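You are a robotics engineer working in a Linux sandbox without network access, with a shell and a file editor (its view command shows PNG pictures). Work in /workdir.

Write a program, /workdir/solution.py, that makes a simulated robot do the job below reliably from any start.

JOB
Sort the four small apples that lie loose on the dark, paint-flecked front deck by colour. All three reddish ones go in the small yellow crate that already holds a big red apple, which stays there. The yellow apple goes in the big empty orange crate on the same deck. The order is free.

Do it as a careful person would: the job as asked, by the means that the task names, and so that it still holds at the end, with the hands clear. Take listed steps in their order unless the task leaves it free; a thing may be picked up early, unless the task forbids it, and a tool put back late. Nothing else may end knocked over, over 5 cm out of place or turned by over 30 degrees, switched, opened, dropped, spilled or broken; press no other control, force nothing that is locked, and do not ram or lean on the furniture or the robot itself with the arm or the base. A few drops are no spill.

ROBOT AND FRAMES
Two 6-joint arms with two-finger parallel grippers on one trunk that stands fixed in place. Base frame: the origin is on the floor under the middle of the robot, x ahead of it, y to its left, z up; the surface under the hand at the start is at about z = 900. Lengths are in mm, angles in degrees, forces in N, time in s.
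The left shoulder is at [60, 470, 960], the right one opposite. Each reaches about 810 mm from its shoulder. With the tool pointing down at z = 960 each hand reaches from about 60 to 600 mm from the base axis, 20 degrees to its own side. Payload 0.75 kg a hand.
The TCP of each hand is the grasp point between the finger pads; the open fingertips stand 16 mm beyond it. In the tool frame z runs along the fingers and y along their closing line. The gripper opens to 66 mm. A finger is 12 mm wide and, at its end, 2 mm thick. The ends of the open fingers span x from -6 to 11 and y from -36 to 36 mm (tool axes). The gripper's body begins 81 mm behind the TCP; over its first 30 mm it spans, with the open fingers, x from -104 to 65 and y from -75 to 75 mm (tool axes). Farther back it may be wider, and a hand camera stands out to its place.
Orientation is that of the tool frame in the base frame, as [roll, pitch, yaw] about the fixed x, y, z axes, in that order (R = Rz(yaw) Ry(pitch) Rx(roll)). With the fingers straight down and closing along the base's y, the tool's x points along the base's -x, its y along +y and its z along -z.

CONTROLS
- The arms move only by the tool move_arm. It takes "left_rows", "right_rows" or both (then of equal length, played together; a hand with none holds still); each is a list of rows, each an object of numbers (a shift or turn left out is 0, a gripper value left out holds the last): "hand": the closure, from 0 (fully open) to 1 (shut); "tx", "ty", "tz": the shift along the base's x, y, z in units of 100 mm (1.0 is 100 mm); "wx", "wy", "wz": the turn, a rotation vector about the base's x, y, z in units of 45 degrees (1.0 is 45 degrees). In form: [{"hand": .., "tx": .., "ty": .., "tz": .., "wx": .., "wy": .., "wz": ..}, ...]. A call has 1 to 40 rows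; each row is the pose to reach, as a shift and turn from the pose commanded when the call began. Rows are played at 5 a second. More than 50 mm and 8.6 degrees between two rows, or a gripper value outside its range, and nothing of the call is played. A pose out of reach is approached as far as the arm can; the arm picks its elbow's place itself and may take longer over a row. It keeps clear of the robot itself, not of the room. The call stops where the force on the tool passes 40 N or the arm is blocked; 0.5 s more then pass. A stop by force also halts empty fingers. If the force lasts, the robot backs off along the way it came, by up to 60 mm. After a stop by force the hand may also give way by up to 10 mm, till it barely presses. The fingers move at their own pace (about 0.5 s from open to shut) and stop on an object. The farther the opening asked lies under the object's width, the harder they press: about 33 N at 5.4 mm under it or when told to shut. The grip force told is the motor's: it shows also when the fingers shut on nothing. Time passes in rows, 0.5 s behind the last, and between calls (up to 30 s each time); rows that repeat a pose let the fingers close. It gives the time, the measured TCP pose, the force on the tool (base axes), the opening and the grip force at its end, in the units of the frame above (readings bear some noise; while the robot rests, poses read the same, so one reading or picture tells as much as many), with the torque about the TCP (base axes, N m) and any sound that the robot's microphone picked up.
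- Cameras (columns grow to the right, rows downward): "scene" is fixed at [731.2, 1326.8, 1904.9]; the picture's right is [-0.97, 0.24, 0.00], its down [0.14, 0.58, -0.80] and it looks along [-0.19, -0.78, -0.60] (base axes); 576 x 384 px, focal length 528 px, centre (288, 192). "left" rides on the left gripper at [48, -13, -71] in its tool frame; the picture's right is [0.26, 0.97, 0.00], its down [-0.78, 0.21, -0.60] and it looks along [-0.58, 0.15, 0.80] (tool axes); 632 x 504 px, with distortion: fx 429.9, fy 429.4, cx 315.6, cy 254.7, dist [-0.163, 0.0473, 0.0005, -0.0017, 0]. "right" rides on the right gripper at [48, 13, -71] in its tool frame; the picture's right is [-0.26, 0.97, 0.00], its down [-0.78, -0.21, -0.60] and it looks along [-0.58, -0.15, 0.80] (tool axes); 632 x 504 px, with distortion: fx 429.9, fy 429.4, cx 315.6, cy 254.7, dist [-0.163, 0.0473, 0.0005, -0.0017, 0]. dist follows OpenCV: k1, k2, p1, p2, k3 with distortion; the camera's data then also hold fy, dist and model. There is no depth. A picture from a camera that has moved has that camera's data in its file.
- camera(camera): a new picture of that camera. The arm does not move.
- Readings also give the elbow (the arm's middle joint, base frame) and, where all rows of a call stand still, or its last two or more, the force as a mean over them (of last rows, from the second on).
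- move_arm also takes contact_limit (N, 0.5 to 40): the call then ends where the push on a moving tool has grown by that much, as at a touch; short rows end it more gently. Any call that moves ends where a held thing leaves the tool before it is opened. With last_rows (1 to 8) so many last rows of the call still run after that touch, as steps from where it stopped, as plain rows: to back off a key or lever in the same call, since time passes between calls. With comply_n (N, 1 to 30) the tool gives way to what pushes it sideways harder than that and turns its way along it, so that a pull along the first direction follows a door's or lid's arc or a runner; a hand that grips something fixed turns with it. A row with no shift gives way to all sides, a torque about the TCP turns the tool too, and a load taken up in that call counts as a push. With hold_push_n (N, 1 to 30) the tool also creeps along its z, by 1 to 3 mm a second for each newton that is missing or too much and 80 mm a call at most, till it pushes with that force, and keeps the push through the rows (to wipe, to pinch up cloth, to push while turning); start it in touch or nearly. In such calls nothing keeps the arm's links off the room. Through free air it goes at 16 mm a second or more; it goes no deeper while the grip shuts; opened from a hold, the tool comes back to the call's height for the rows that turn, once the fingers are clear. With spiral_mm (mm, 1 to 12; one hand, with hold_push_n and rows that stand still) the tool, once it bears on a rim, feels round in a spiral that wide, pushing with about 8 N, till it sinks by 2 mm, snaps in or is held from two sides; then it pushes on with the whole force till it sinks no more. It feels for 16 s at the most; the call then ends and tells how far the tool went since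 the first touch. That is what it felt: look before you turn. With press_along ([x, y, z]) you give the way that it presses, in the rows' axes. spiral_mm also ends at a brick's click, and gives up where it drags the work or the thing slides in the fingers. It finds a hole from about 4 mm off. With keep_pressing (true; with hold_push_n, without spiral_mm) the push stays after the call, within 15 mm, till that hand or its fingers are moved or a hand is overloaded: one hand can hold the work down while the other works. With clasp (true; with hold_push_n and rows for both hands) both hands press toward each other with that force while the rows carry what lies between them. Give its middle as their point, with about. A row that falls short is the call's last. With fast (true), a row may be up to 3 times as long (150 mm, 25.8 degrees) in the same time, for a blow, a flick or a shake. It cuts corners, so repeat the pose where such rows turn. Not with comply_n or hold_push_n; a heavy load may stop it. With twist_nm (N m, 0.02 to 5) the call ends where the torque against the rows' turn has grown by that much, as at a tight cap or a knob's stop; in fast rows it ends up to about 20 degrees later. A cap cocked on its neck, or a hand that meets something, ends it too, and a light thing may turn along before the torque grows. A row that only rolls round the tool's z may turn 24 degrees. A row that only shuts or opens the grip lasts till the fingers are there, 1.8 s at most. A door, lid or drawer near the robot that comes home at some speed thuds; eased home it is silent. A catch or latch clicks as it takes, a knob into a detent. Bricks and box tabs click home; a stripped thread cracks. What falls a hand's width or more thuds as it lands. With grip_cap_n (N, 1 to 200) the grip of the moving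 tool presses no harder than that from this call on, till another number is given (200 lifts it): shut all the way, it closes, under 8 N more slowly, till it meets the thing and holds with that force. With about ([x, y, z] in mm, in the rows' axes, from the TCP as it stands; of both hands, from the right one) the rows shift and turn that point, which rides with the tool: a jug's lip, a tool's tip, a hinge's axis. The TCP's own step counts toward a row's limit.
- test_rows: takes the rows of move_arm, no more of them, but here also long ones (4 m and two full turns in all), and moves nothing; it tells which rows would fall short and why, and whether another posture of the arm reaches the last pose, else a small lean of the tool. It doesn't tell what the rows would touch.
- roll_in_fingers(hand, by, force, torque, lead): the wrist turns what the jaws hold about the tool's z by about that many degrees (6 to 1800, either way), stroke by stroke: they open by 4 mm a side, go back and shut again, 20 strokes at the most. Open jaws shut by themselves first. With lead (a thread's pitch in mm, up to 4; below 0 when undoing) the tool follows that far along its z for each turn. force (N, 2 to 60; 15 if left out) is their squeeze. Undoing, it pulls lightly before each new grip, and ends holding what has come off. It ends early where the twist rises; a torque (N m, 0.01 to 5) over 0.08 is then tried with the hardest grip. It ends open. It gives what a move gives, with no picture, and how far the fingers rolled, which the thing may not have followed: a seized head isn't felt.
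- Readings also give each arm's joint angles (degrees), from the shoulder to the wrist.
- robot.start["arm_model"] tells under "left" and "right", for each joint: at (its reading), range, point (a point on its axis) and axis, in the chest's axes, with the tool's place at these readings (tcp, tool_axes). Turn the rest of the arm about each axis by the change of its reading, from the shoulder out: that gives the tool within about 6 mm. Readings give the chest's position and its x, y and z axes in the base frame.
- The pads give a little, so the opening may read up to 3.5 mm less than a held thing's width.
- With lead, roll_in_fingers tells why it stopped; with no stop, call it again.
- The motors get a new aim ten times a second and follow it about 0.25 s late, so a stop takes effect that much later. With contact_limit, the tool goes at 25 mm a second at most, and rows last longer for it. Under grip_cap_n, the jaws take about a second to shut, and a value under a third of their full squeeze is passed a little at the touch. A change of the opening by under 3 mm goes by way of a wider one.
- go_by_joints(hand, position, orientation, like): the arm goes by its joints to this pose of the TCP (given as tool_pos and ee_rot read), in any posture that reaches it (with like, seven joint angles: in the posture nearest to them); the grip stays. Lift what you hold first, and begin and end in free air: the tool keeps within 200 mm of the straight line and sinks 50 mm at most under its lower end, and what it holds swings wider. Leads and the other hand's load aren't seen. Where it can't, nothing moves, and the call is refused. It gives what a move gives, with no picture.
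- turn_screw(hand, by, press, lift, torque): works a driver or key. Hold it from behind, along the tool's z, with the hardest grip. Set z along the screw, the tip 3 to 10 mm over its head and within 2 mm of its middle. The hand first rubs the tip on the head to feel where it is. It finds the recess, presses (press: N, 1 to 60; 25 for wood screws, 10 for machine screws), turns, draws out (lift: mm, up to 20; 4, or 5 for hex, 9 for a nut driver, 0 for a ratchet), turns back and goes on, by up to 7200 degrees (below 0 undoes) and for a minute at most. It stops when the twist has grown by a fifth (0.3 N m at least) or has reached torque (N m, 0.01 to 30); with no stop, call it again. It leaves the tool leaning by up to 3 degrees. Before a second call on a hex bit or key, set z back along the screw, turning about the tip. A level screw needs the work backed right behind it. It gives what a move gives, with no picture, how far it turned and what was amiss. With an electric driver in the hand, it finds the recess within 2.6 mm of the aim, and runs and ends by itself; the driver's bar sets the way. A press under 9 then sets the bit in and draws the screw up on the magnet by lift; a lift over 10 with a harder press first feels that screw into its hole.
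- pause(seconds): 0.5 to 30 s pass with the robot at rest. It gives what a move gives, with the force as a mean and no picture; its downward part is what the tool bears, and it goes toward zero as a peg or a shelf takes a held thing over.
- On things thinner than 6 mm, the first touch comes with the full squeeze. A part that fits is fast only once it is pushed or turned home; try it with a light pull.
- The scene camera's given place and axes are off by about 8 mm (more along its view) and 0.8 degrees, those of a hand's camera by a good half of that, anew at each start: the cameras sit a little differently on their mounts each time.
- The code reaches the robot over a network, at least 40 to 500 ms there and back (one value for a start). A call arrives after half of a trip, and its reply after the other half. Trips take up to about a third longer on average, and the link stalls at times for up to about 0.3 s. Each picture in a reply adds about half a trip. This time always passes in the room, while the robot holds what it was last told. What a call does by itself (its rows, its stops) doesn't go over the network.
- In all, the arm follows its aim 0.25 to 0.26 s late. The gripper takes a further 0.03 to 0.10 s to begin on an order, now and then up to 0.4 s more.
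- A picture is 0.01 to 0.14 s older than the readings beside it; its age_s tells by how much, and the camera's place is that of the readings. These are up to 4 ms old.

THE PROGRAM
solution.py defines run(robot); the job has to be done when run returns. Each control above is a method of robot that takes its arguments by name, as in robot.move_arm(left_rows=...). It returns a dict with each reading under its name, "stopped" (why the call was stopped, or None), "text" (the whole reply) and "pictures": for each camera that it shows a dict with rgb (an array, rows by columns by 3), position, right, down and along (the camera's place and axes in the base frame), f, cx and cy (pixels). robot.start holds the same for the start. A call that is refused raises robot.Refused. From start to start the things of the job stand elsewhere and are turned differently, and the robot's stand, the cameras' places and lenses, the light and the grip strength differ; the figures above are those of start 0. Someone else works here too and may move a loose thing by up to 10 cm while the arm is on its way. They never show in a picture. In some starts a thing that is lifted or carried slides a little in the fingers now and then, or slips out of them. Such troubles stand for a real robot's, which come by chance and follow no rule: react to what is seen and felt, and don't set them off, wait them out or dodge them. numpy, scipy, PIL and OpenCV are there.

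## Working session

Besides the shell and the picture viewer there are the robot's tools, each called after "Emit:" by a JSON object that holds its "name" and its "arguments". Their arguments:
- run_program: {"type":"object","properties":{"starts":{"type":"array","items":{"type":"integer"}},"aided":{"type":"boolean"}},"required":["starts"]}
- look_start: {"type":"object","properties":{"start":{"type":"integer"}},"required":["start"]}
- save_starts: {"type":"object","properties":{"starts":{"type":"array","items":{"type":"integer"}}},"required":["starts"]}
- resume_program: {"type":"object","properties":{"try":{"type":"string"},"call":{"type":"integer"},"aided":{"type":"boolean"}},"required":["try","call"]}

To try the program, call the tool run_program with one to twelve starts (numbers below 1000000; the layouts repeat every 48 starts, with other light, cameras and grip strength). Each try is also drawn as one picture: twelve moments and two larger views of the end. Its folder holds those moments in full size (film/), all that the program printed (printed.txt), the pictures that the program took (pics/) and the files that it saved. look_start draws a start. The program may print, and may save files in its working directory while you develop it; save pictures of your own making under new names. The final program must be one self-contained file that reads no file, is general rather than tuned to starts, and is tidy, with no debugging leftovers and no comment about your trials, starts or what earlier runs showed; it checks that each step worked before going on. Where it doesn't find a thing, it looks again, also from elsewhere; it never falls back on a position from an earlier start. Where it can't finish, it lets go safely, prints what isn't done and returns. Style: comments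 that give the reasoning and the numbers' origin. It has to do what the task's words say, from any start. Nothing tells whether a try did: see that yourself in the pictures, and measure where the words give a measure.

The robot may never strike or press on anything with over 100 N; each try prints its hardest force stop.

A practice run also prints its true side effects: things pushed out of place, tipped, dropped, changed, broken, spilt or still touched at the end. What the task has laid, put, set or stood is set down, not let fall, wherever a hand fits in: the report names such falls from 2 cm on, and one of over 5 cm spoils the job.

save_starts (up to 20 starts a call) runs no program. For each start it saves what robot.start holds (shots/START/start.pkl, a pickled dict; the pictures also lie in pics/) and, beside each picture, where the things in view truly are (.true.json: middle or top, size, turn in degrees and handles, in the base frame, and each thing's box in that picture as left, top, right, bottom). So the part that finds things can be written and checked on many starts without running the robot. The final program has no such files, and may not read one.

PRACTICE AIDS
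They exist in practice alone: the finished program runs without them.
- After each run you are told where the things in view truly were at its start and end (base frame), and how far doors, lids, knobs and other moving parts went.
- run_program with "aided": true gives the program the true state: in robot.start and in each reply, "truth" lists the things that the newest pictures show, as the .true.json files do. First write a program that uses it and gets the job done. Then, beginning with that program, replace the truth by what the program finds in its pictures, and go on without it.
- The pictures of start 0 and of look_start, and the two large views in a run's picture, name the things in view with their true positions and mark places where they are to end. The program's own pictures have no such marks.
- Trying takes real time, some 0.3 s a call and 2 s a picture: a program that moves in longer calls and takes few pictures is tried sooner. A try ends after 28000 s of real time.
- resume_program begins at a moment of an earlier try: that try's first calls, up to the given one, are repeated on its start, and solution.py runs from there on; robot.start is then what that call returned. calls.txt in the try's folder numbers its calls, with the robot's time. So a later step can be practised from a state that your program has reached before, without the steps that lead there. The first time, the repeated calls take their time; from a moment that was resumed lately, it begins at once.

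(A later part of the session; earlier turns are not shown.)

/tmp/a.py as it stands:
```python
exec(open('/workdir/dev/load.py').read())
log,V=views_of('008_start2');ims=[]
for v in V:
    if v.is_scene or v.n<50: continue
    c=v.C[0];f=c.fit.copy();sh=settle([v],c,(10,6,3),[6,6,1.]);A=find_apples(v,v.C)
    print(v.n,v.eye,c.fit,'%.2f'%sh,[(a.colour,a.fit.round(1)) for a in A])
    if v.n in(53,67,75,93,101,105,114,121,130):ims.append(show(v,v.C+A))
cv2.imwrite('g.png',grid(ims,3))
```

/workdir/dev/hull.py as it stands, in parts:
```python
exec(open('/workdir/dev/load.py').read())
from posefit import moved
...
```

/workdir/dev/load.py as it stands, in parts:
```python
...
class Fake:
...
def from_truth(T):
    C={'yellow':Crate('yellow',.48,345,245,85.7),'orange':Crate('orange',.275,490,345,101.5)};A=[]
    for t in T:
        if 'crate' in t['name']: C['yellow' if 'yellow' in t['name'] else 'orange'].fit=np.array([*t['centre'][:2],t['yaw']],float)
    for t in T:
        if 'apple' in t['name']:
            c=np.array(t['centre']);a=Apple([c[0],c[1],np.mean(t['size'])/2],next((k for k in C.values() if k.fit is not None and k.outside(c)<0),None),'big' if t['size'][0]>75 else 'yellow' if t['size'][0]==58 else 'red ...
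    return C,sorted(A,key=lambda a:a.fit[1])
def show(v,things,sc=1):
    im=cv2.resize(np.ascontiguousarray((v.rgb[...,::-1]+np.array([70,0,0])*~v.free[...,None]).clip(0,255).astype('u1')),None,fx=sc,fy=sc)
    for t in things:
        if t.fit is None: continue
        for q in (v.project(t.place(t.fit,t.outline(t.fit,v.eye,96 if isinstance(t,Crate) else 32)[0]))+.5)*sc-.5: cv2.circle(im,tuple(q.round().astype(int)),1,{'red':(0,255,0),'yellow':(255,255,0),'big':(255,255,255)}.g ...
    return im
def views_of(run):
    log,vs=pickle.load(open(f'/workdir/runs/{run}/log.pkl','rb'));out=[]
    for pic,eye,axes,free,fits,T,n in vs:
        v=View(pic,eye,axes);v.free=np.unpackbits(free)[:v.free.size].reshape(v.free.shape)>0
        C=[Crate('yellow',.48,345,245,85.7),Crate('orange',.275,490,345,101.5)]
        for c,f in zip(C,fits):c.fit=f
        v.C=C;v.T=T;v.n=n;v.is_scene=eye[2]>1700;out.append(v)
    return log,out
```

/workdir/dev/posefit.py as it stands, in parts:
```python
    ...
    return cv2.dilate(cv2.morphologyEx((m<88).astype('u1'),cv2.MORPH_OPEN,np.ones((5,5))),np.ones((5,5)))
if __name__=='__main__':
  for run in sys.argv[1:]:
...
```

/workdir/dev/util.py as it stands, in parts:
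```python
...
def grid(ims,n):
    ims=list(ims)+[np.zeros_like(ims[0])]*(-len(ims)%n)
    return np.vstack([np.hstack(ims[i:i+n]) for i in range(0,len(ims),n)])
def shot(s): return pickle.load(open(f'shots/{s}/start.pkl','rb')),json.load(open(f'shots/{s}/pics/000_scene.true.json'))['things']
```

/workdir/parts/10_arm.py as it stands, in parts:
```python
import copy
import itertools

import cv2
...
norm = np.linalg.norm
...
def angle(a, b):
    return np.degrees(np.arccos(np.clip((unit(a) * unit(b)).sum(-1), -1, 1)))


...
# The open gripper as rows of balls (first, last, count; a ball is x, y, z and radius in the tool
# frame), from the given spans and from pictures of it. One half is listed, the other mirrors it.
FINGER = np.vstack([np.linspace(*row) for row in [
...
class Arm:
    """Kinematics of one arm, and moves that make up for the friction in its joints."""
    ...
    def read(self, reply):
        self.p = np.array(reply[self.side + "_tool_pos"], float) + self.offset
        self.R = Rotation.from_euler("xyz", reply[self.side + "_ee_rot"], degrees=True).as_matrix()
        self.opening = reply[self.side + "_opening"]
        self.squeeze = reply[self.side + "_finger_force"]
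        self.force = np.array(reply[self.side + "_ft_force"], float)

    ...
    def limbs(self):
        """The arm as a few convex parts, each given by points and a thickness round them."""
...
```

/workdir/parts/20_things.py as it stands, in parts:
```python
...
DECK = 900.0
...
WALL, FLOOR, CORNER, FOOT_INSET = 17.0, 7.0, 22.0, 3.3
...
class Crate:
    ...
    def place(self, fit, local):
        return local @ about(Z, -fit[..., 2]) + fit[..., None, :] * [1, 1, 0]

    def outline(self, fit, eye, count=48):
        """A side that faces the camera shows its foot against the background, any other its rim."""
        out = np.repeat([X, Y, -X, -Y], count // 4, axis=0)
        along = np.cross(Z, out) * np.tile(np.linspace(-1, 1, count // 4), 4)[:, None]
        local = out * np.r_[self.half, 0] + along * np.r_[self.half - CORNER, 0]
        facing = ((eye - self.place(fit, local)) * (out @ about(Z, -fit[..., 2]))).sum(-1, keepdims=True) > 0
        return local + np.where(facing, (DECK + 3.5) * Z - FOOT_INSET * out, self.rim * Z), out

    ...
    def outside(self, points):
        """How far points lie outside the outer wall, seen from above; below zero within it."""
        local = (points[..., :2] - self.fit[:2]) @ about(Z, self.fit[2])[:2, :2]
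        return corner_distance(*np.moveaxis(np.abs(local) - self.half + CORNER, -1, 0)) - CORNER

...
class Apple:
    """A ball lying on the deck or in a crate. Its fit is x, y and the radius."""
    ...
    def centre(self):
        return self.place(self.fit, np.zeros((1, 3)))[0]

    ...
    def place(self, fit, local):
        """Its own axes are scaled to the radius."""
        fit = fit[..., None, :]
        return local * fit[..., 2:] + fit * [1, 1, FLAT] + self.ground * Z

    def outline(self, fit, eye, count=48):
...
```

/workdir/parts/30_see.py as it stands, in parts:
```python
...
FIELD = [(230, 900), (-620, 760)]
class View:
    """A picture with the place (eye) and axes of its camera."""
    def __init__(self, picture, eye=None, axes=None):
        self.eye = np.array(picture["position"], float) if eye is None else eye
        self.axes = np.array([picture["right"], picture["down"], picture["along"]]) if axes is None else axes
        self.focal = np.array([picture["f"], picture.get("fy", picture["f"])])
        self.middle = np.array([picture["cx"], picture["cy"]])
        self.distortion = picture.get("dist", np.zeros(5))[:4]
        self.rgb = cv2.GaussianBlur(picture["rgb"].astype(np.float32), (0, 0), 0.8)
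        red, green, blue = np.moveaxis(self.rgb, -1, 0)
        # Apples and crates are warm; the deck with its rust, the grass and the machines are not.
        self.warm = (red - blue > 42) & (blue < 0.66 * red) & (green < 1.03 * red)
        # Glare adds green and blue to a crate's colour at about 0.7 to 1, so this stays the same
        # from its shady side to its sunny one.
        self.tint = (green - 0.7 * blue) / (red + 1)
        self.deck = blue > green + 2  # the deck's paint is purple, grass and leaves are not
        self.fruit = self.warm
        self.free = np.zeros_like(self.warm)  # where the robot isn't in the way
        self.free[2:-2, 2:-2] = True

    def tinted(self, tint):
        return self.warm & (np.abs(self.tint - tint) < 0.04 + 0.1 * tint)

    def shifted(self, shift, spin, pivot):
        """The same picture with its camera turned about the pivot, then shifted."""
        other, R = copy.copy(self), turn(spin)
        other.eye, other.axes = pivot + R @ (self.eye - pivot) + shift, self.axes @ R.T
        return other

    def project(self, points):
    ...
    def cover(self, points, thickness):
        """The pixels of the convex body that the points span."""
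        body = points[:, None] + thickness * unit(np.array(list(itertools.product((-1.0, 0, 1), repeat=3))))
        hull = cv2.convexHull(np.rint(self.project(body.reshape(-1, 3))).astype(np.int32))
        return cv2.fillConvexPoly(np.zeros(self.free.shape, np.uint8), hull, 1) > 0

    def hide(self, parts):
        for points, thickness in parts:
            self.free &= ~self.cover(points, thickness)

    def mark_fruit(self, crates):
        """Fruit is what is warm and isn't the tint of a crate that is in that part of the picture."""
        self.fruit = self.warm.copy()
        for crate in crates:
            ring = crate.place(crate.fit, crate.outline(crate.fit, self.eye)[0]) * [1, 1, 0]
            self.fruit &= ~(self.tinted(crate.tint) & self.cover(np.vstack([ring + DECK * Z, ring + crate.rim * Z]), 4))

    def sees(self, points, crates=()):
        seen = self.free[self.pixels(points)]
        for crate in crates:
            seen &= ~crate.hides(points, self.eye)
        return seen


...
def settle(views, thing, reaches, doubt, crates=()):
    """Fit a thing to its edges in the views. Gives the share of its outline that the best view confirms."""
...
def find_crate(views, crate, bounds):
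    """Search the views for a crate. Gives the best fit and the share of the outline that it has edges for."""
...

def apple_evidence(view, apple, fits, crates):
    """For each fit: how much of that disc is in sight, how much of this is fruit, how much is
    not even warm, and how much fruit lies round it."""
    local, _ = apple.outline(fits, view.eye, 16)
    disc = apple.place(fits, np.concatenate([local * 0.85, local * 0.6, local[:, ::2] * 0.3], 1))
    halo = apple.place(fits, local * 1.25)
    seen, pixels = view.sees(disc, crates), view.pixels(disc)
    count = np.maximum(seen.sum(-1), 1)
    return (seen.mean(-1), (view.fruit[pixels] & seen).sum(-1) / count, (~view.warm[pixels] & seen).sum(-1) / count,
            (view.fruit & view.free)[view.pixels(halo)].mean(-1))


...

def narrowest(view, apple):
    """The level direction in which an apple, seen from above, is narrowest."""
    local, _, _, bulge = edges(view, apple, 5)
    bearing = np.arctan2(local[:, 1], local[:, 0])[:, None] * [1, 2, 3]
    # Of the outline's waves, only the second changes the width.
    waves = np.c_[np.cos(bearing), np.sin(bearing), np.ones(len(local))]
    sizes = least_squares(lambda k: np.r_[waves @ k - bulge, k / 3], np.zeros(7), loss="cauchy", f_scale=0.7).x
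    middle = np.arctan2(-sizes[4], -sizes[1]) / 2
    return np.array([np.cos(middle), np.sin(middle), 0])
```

View /workdir/g.png

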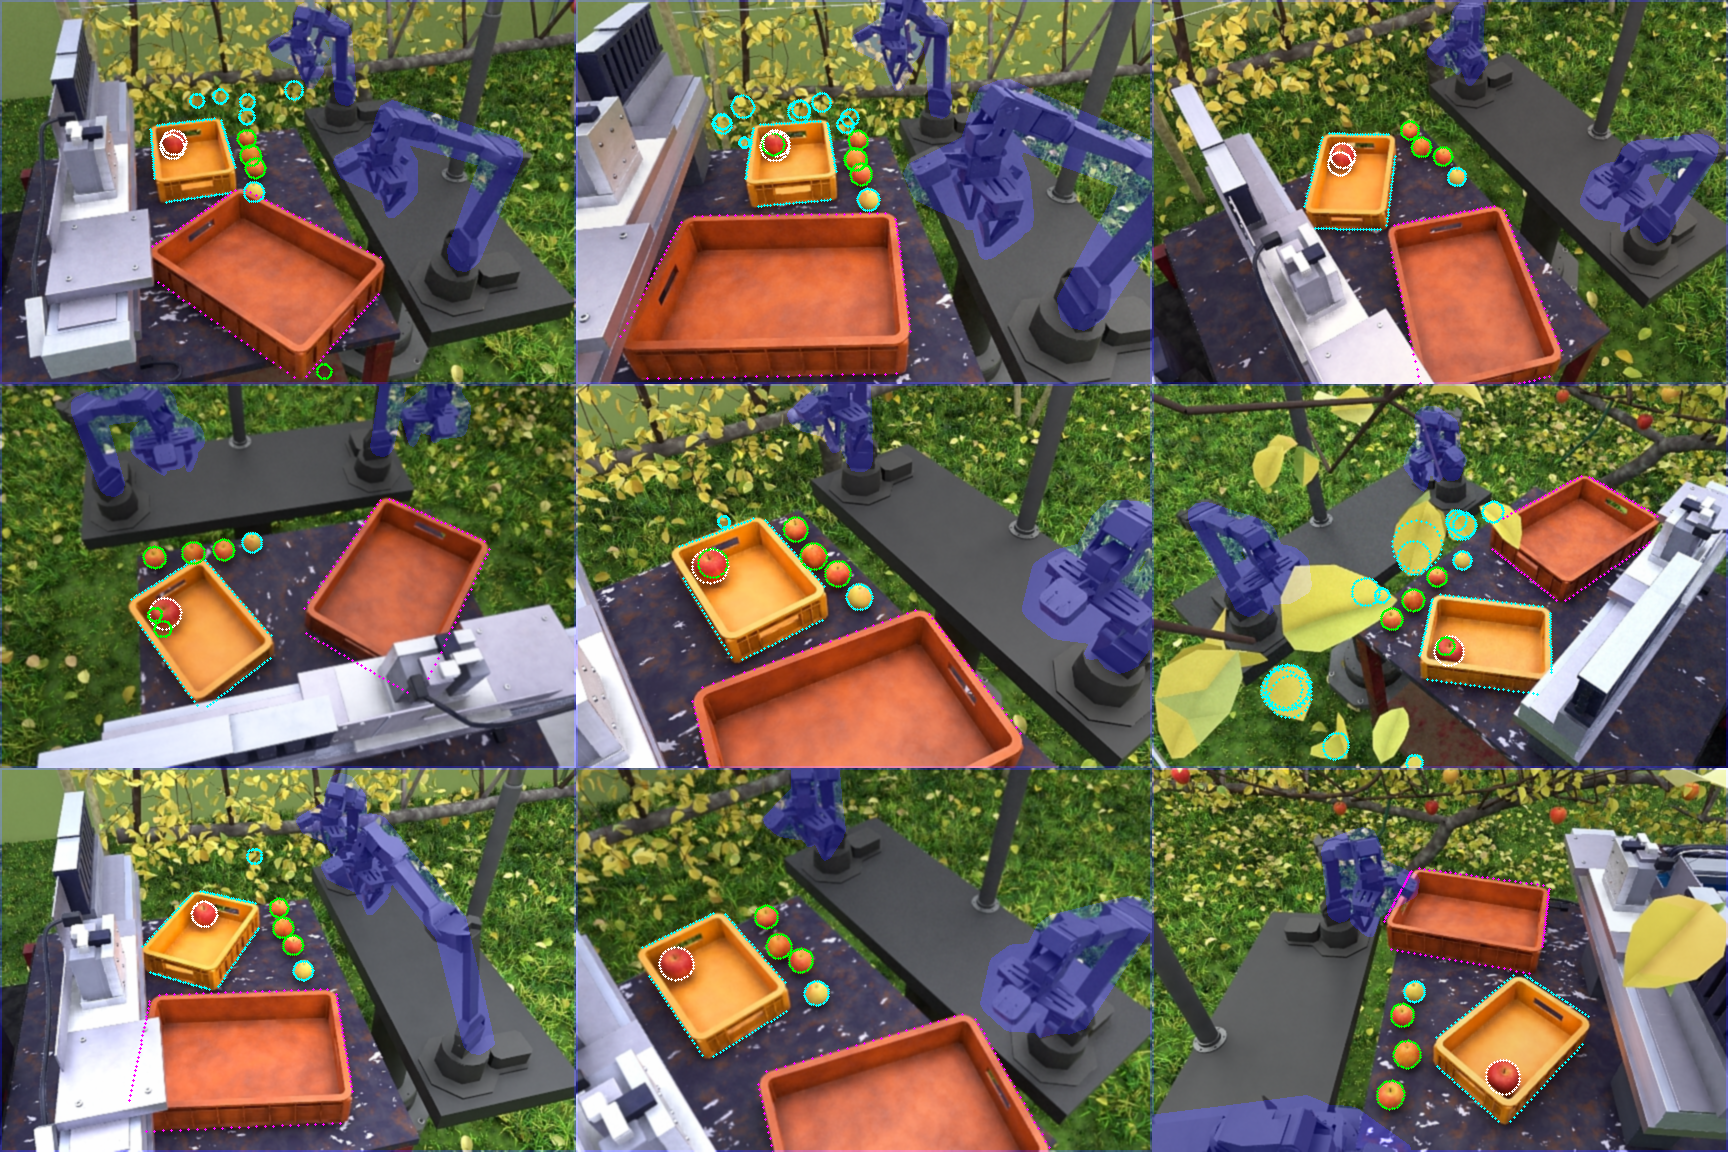

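```bash
cd /workdir && sed -i 's/v.is_scene=eye\[2\]>1700/v.is_scene=v.free.shape[0]==384/' dev/load.py && python /tmp/a.py >/dev/null
```

```text
(no output)
```

View /workdir/g.png

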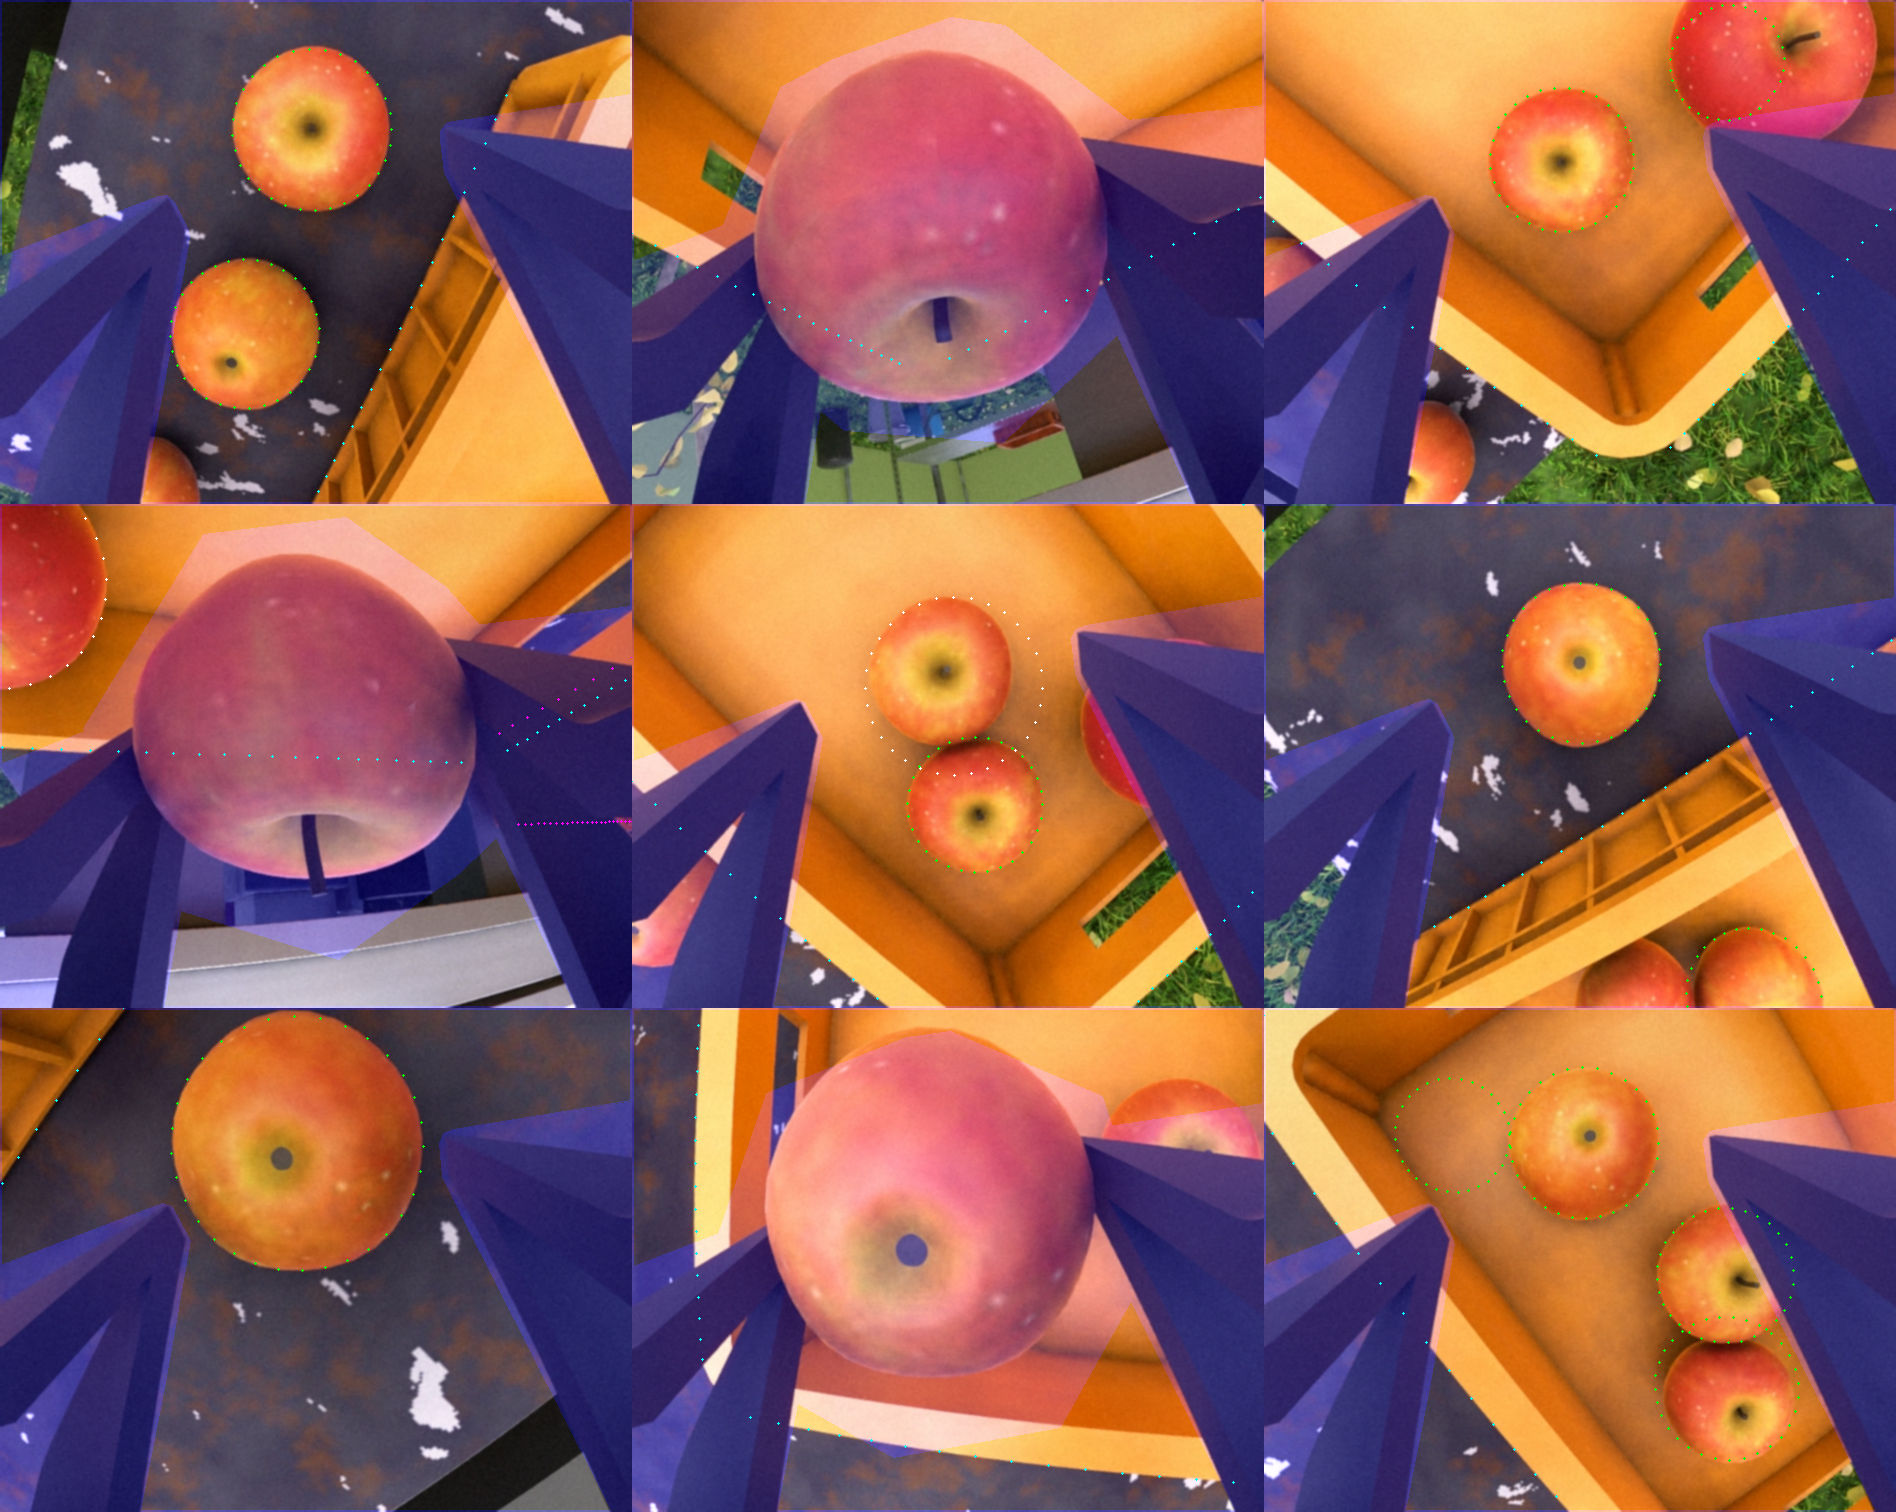

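```bash
cd /workdir && python - <<'EOF'
s=open('parts/30_see.py').read()
a=s.index('def apple_evidence');b=s.index('def narrowest')
s=s[:a]+'''def skin_evidence(view, apple, fits, crates):
    """For each fit: how much of that disc is in sight, how much of this is fruit, and how much is not even warm."""
    local, _ = apple.outline(fits, view.eye, 12)
    disc = apple.place(fits, np.concatenate([local * 0.85, local * 0.6, local[:, ::3] * 0.3], 1))
    seen, pixels = view.sees(disc, crates), view.pixels(disc)
    count = np.maximum(seen.sum(-1), 1)
    return seen.mean(-1), (view.fruit[pixels] & seen).sum(-1) / count, (~view.warm[pixels] & seen).sum(-1) / count


def rim_evidence(view, apple, fits, crates, tolerance):
    """For each fit: the shares of the outline that are in sight with, and without, an edge running along it."""
    rim = apple.place(fits, apple.outline(fits, view.eye, 32)[0])
    uv = view.project(rim)
    run = np.roll(uv, 1, axis=1) - np.roll(uv, -1, axis=1)
    gaps = view.edge_gaps
    bearing = np.rint(np.arctan2(-run[..., 0], run[..., 1]) / np.pi * len(gaps)).astype(int) % len(gaps)
    near = np.hypot(1.2, tolerance * view.focal[0] / norm(rim - view.eye, axis=-1))
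    edge, seen = np.clip(2 - gaps[bearing, *view.pixels(rim)] / (0.7 * near), 0, 1), view.sees(rim, crates)
    return (seen * edge).mean(-1), (seen * (1 - edge)).mean(-1)


def find_apples(view, crates):
    """The apples that a view shows on the deck and in the crates.

    Colour only tells where one might be, since apples tinge the crate round them. Round edges decide.
    """
    view.mark_fruit(crates)
    fits = np.stack(np.meshgrid(*[np.arange(*ends, 4.0) for ends in FIELD], [29.0, 32, 35, 41]), -1).reshape(-1, 3)
    probe = Apple(fits[0], None)
    nearly_fruit = cv2.dilate((view.fruit & view.free).astype(np.uint8), np.ones((15, 15))) > 0
    fits = fits[nearly_fruit[view.pixels(probe.place(fits, 0.5 * np.array([X, Y, -X, -Y])))].sum(1) > 1]
    for crate in crates:
        fits = fits[np.abs(crate.outside(fits) + WALL / 2) > fits[:, 2] - 8]
    in_sight, fruit, cold = skin_evidence(view, probe, fits, crates)
    fits = fits[(in_sight > 0.3) & (fruit > 0.25) & (cold < 0.15)]
    view, apples, scores = view.shifted(0, np.zeros(3), view.eye), [], None
    while len(fits):
        if scores is None:
            scores = np.dot([1, -0.5], rim_evidence(view, probe, fits, crates, 3))
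        if scores.max() < 0.2:
            break
        fit = fits[scores.argmax()]
        scores[norm(fits - fit, axis=1) < 15] = 0
        apple = Apple(fit, next((crate for crate in crates if crate.outside(fit) < 0), None))
        # A crate's floor is higher than the deck, so the same disc means a place nearer to the camera.
        apple.fit[:2] += (view.eye - fit)[:2] * (apple.ground - DECK) / (view.eye[2] - DECK)
        settle([view], apple, (4, 3), [10, 10, 3], crates)
        (edged,), (bare,) = rim_evidence(view, apple, apple.fit[None], crates, 2)
        skin = view.cover(apple.centre[None], 0.85 * apple.radius) & view.fruit & view.free
        around = view.cover(apple.centre[None], 1.6 * apple.radius) & ~view.warm & view.free
        on_deck = view.deck[around].sum() > 0.3 * around.sum()
        if edged < max(0.3, 1.5 * bare) or not 27 < apple.radius < 45 or not skin.any() or not (apple.crate or on_deck):
            continue
        apple.ev = np.array([edged, bare, *np.ravel(skin_evidence(view, apple, apple.fit[None], crates)), *np.percentile(view.tint[skin], [15, 50])])
        tint = np.percentile(view.tint[skin], 15)
        apple.colour = "yellow" if tint > 0.45 else "big" if apple.radius > 37.5 else "red"
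        apple.doubt = np.hypot(300, norm(apple.centre - view.eye)) / 200 / edged ** 2
        apples.append(apple)
        view.free = view.free & ~view.cover(apple.centre[None], 1.15 * apple.radius)
        fits, scores = fits[norm(fits[:, :2] - fit[:2], axis=1) > 0.75 * (fits[:, 2] + fit[2])], None
    return apples


'''+s[b:]
s=s.replace('''    def tinted(self, tint):''','''    @functools.cached_property
    def edge_gaps(self):
        """For each of 12 bearings, how far each pixel is from an edge that faces about that way."""
        slopes = np.array([cv2.Sobel(self.rgb, cv2.CV_32F, *order) for order in ((1, 0), (0, 1))])
        steepest = norm(slopes, axis=0).argmax(-1)[None, ..., None]
        across, down = np.take_along_axis(slopes, steepest, -1)[..., 0]
        edge = cv2.Canny(across.astype(np.int16), down.astype(np.int16), 20, 40, L2gradient=True) > 0
        facing = np.arctan2(down, across)
        alike = np.abs(np.sin(facing - np.arange(12)[:, None, None] * np.pi / 12)) < np.sin(np.radians(15))
        return np.array([cv2.distanceTransform(np.uint8(~mask), cv2.DIST_L2, 3) for mask in edge & alike])

    def tinted(self, tint):''')
open('parts/30_see.py','w').write(s)
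s=open('parts/10_arm.py').read()
s=s.replace('import copy\n','import copy\nimport functools\n')
open('parts/10_arm.py','w').write(s)
EOF
cat > dev/dettest.py <<'EOF'
exec(open('/workdir/dev/load.py').read())
def check(v,C,T,tag,verbose=False):
    t0=time.time();F=find_apples(v,C);dt=time.time()-t0;_,A=from_truth(T);bad=False;used=set()
    for a in F:
        b=min(A,key=lambda b:norm(b.fit[:2]-a.fit[:2]));e=a.fit-b.fit
        wrong=norm(e)>(40 if v.is_scene else 15) or a.colour!=b.colour;bad|=wrong
        if not wrong:used.add(id(b))
        if wrong or verbose:print(tag,'WRONG' if wrong else 'ok',a.colour,a.crate and a.crate.colour,b.t['size'][0],e,(a.ev*100).round(),'doubt %.1f'%a.doubt)
    for b in A:
        if id(b) not in used and b.t['centre'][2]<950:
            b.crate=next((c for c in C if c.outside(b.fit)<0),None);vis=skin_evidence(v,b,b.fit[None],C)[0][0]
            if vis>.6:bad=True;print(tag,'MISS',b.t['size'][0],b.crate and b.crate.colour,'%.2f'%vis)
    return F,bad,dt
if __name__=='__main__':
    ims=[];ts=[]
    for run in sys.argv[1:]:
        if run=='scenes':
            for s in range(20):
                d,T=shot(s);C,A=from_truth(T);v=View(d['pictures']['scene']);v.is_scene=True;C=list(C.values())
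                for h in('left','right'):v.hide(Arm(Fake(d),h).limbs())
                for c in C:c.fit,sh=find_crate([v],c,[*FIELD,(0,200)])
                F,bad,dt=check(v,C,T,'S%d'%s);ts.append(dt)
                if bad:ims.append(cv2.resize(show(v,C+F),(632,504)))
            continue
        for v in views_of(run)[1]:
            F,bad,dt=check(v,v.C,v.T,'%s#%d%s'%(run,v.n,'s' if v.is_scene else 'h'));ts.append(dt)
            if bad:ims.append(cv2.putText(cv2.resize(show(v,v.C+F),(632,504)),'%s#%d'%(run,v.n),(5,20),0,.6,(255,255,255),2))
    print('time',np.mean(ts),np.max(ts),len(ts))
    if ims:cv2.imwrite('g.png',grid(ims[:9],3))
EOF
python dev/dettest.py 008_start2 scenes
```

```text
008_start2#56h WRONG red yellow 80.0 [  2.3 -11.2  -2.7] [ 47.  13.  71. 100.   0.   9.  10.] doubt 11.8
008_start2#56h MISS 80.0 yellow 0.61
008_start2#58h WRONG red None 61.0 [ -9.7 -20.1  -2.9] [ 71.  29. 100. 100.   0.  30.  37.] doubt 4.3
008_start2#58h WRONG red yellow 80.0 [-1.7 -9.9 -2.1] [ 38.  24.  71. 100.   0.   9.  11.] doubt 17.0
008_start2#58h MISS 61.0 None 1.00
008_start2#82h WRONG big yellow 80.0 [-13.9  -9.1   1. ] [55.  7. 71. 90.  0.  9. 11.] doubt 7.8
008_start2#82h MISS 80.0 yellow 0.79
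008_start2#84h WRONG big yellow 80.0 [-18.9 -10.9   1.3] [ 31.  12.  39. 100.   0.   9.  10.] doubt 23.4
008_start2#86h WRONG red None 61.0 [64.  -3.   4.5] [31. 19. 61.  0.  6. 38. 39.] doubt 17.4
008_start2#105h WRONG red yellow 60.0 [15.2 -8.9  2.9] [ 33.  10.  36. 100.   0.  22.  26.] doubt 17.9
008_start2#105h MISS 60.0 yellow 0.61
008_start2#131s MISS 61.0 yellow 1.00
S16 MISS 61.0 None 1.00
S19 WRONG red yellow 80.0 [-14.5  22.1 -10.8] [ 74.  26. 100.  96.   0.  15.  19.] doubt 10.4
S19 MISS 80.0 yellow 0.93
time 1.8437274365589535 5.064914226531982 58
```

View /workdir/g.png

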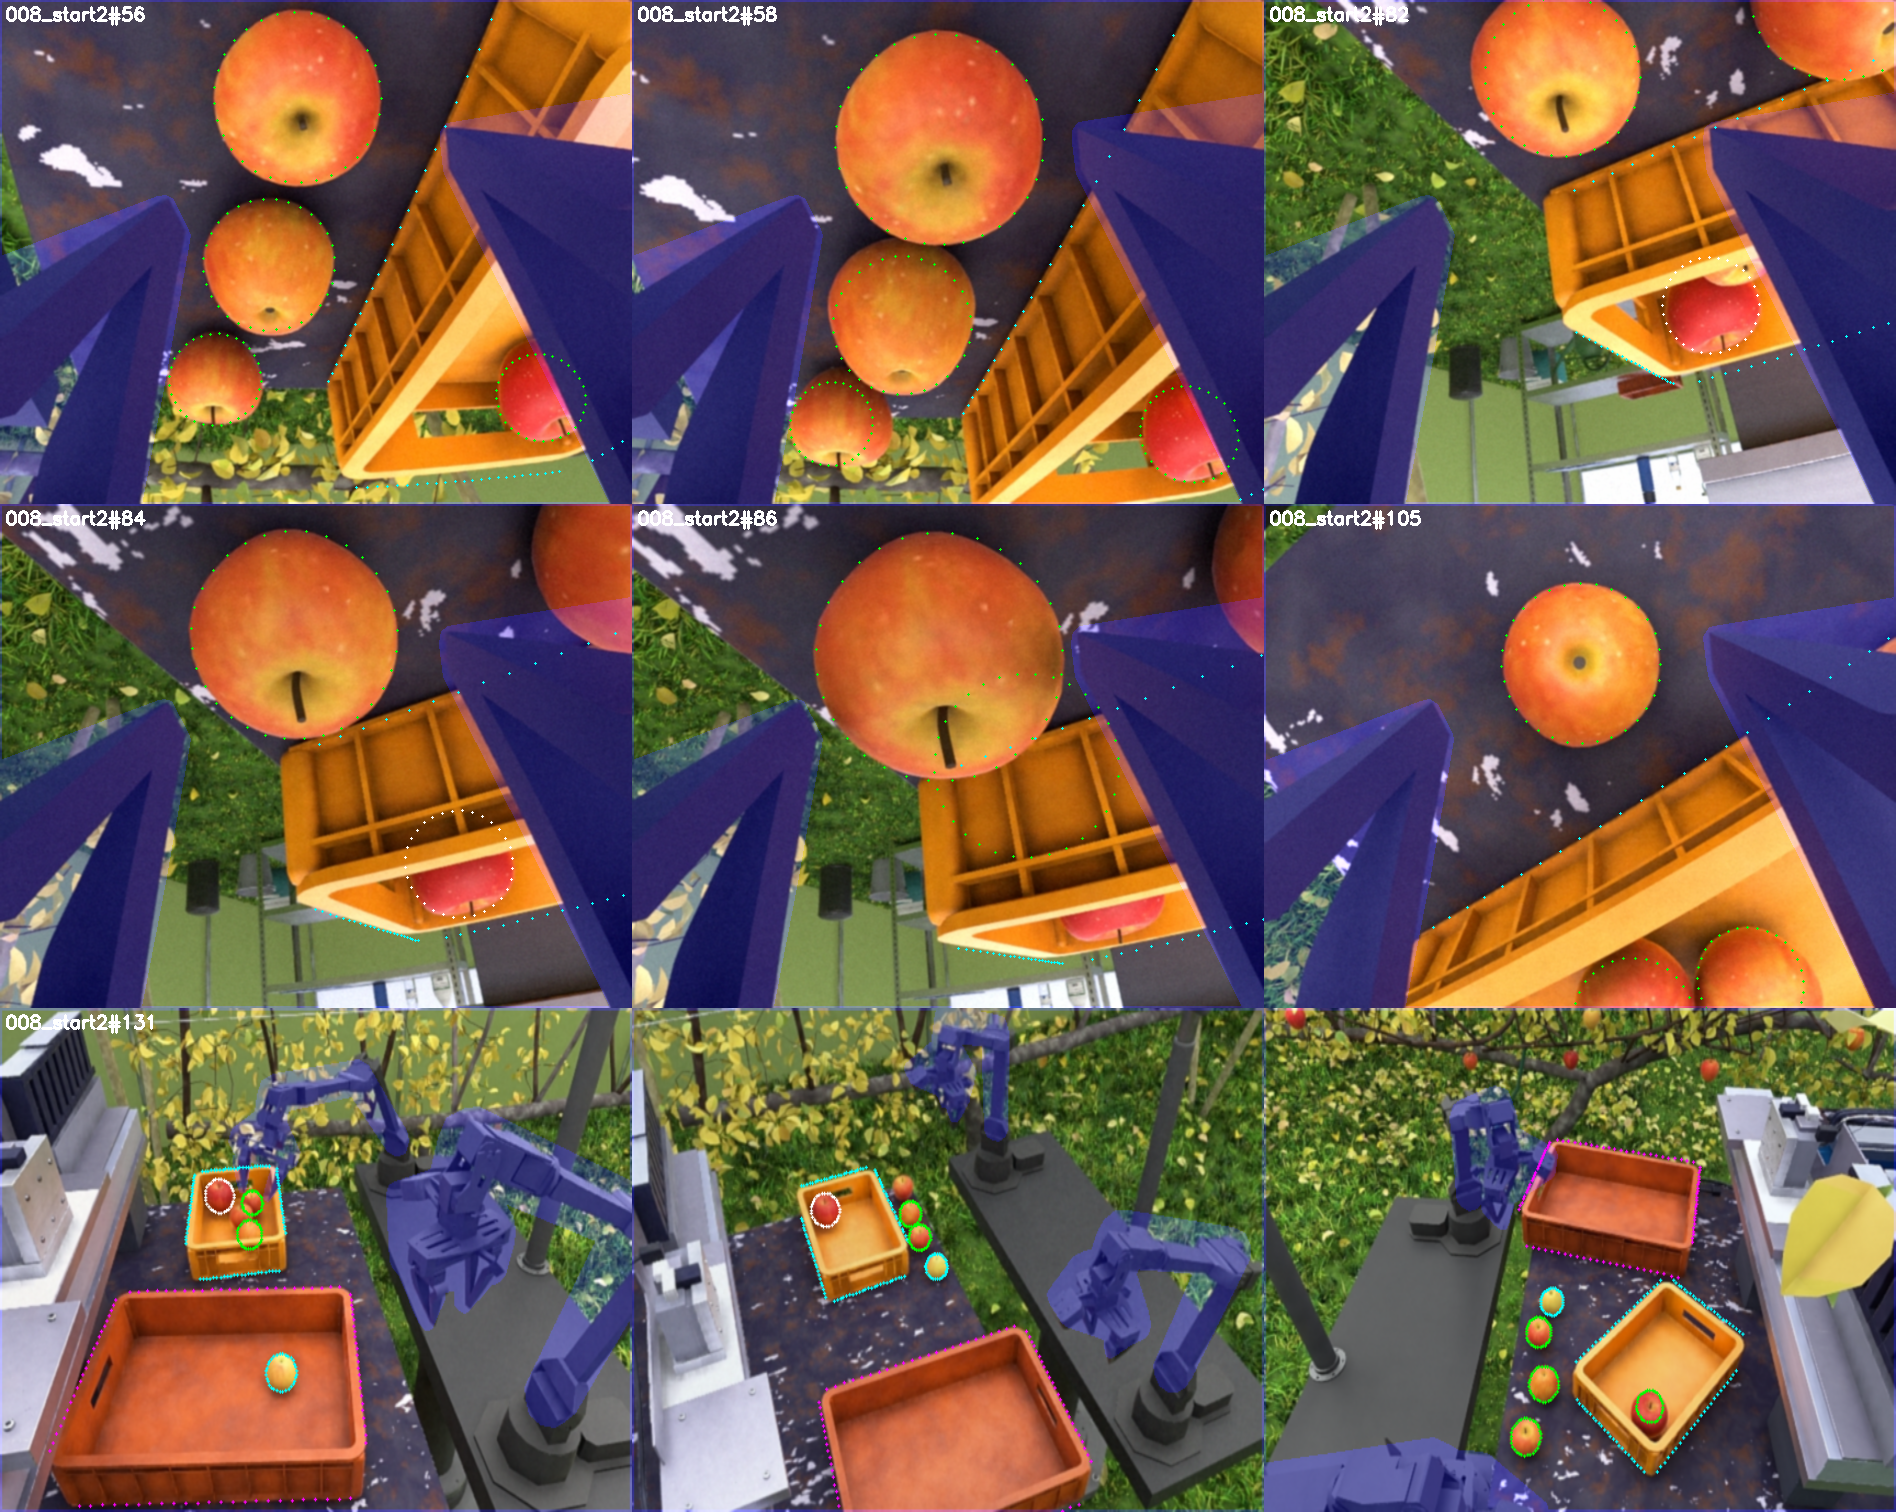

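```bash
cd /workdir && python - <<'EOF'
s=open('parts/30_see.py').read()
s=s.replace('''        self.distortion = picture.get("dist", np.zeros(5))[:4]
''','''        self.distortion = picture.get("dist", np.zeros(5))[:4]
        self.wobble = 0.003  # how far off its aim is after calibration, in radians
''')
s=s.replace('''    def sees(self, points, crates=()):''','''    def doubt(self, points):
        """How far off this view may place things that lie at the points."""
        return self.wobble * ((self.eye - points) ** 2).sum(-1) / np.maximum(self.eye[2] - points[..., 2], 1)

    def sees(self, points, crates=()):''')
s=s.replace('''    seen, pixels = view.sees(disc, crates), view.pixels(disc)
''','''    seen, pixels = view.sees(disc, crates) & (view.doubt(disc.mean(1, keepdims=True)) < 14), view.pixels(disc)
''')
s=s.replace("apple.doubt = np.hypot(300, norm(apple.centre - view.eye)) / 200 / edged ** 2","apple.doubt = view.doubt(apple.centre) / edged ** 2")
s=s.replace("scores = np.dot([1, -0.5], rim_evidence(view, probe, fits, crates, 3))","scores = np.dot([1, -0.5], rim_evidence(view, probe, fits, crates, 3)) * np.sqrt(fits[:, 2] / 32)")
s=s.replace("> 0.3 * around.sum()","> 0.15 * around.sum()")
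open('parts/30_see.py','w').write(s)
s=open('dev/load.py').read()
s=s.replace("out.append(v)","v.wobble=.003 if v.is_scene else .018;out.append(v)")
open('dev/load.py','w').write(s)
EOF
cat > /tmp/b.py <<'EOF'
__name__='x'
exec(open('/workdir/dev/dettest.py').read())
for s in range(20):
    d,T=shot(s);C,A=from_truth(T);v=View(d['pictures']['scene']);v.is_scene=True;C=list(C.values())
    for h in('left','right'):v.hide(Arm(Fake(d),h).limbs())
    for c in C:c.fit,sh=find_crate([v],c,[*FIELD,(0,200)])
    F,bad,dt=check(v,C,T,'S%d'%s);o={}
    for a in F:
        b=min(A,key=lambda b:norm(b.fit[:2]-a.fit[:2]));o[b.t['size'][0]]='%.1f e%.2f t%.2f/%.2f'%(a.radius,a.ev[0],*a.ev[-2:])
    print(s,'slant %.0f doubt %.1f'%(angle(v.eye-A[0].centre,Z),v.doubt(A[0].centre)),[o.get(k) for k in(58,60,61,66,80)])
EOF
python /tmp/b.py
```

```text
0 slant 59 doubt 10.8 ['30.5 e0.53 t0.47/0.58', '31.1 e0.94 t0.30/0.35', '31.7 e0.73 t0.28/0.35', '34.5 e0.67 t0.39/0.42', '41.6 e0.81 t0.11/0.15']
1 slant 31 doubt 3.3 ['29.9 e0.98 t0.51/0.55', '31.1 e1.00 t0.25/0.32', '32.3 e0.99 t0.23/0.34', '33.8 e1.00 t0.32/0.41', '39.2 e0.88 t0.11/0.15']
2 slant 61 doubt 8.5 ['29.8 e1.00 t0.48/0.55', '31.6 e0.91 t0.22/0.27', '32.3 e0.70 t0.29/0.35', '34.7 e0.74 t0.41/0.44', '42.1 e0.84 t0.11/0.15']
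3 slant 17 doubt 2.9 ['30.9 e1.00 t0.49/0.58', '31.5 e1.00 t0.25/0.34', '32.4 e0.96 t0.28/0.37', '34.3 e0.99 t0.35/0.44', '41.3 e0.87 t0.09/0.14']
4 slant 46 doubt 7.7 ['29.6 e1.00 t0.53/0.57', '31.1 e0.98 t0.20/0.25', '31.2 e0.76 t0.27/0.35', '33.3 e0.99 t0.30/0.36', '41.1 e0.94 t0.10/0.13']
5 slant 38 doubt 5.1 ['29.6 e0.99 t0.47/0.51', '31.1 e1.00 t0.24/0.33', '31.7 e1.00 t0.28/0.35', '33.0 e0.72 t0.32/0.39', '41.3 e0.90 t0.10/0.15']
6 slant 36 doubt 3.3 ['30.6 e0.97 t0.50/0.58', '31.8 e1.00 t0.21/0.29', '32.2 e0.87 t0.30/0.36', '34.3 e0.93 t0.28/0.33', '40.1 e0.69 t0.10/0.14']
7 slant 52 doubt 6.6 ['30.2 e1.00 t0.51/0.57', '31.9 e0.97 t0.20/0.26', '32.5 e0.97 t0.22/0.31', '33.5 e0.80 t0.27/0.31', '42.3 e0.82 t0.10/0.16']
8 slant 31 doubt 3.2 ['29.2 e0.95 t0.49/0.52', '30.8 e1.00 t0.26/0.34', '31.4 e1.00 t0.27/0.33', '33.3 e0.96 t0.32/0.41', '39.5 e0.84 t0.11/0.15']
9 slant 39 doubt 5.6 ['30.0 e0.98 t0.53/0.59', '31.4 e0.97 t0.18/0.24', '31.4 e0.74 t0.28/0.32', '33.8 e0.94 t0.27/0.31', '40.1 e0.71 t0.10/0.16']
10 slant 23 doubt 2.9 ['30.5 e0.98 t0.50/0.57', '31.5 e0.99 t0.19/0.25', '32.5 e1.00 t0.31/0.38', '34.2 e1.00 t0.28/0.32', '39.6 e0.93 t0.10/0.15']
11 slant 39 doubt 4.9 ['30.0 e0.97 t0.47/0.51', '31.6 e1.00 t0.19/0.25', '32.0 e0.88 t0.23/0.34', '34.1 e1.00 t0.40/0.43', '41.4 e0.80 t0.11/0.15']
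12 slant 35 doubt 3.2 ['29.9 e0.97 t0.55/0.59', '30.9 e1.00 t0.27/0.35', '31.6 e0.99 t0.29/0.35', '33.7 e0.84 t0.26/0.30', '39.7 e0.72 t0.10/0.14']
13 slant 54 doubt 9.2 ['29.2 e1.00 t0.54/0.60', '31.3 e0.97 t0.19/0.24', '31.6 e0.81 t0.29/0.34', '32.7 e0.69 t0.31/0.35', '41.3 e0.95 t0.09/0.13']
14 slant 46 doubt 6.4 ['30.2 e1.00 t0.51/0.58', '31.4 e0.99 t0.22/0.30', '32.1 e0.88 t0.22/0.33', '33.1 e0.93 t0.31/0.37', '41.6 e0.91 t0.10/0.15']
15 slant 36 doubt 4.1 ['30.2 e1.00 t0.47/0.50', '31.3 e0.99 t0.18/0.23', '31.3 e0.69 t0.28/0.35', '33.6 e1.00 t0.37/0.41', '39.2 e0.93 t0.10/0.15']
16 slant 53 doubt 9.4 ['29.5 e0.99 t0.55/0.59', '31.1 e0.91 t0.22/0.27', '31.7 e0.88 t0.20/0.29', '31.7 e0.84 t0.35/0.41', '41.1 e0.84 t0.11/0.17']
17 slant 18 doubt 3.4 ['30.5 e1.00 t0.52/0.60', '31.3 e1.00 t0.26/0.35', '32.3 e0.96 t0.28/0.36', '34.1 e0.94 t0.32/0.38', '40.4 e0.87 t0.10/0.13']
18 slant 43 doubt 3.7 ['30.1 e0.77 t0.53/0.56', '31.3 e0.75 t0.21/0.27', '32.7 e0.97 t0.30/0.37', '34.1 e0.85 t0.27/0.33', '39.2 e0.72 t0.10/0.14']
19 slant 29 doubt 3.6 ['29.4 e0.96 t0.56/0.60', '30.8 e1.00 t0.22/0.27', '31.5 e1.00 t0.30/0.39', '33.3 e1.00 t0.40/0.45', '38.4 e0.82 t0.10/0.14']
```

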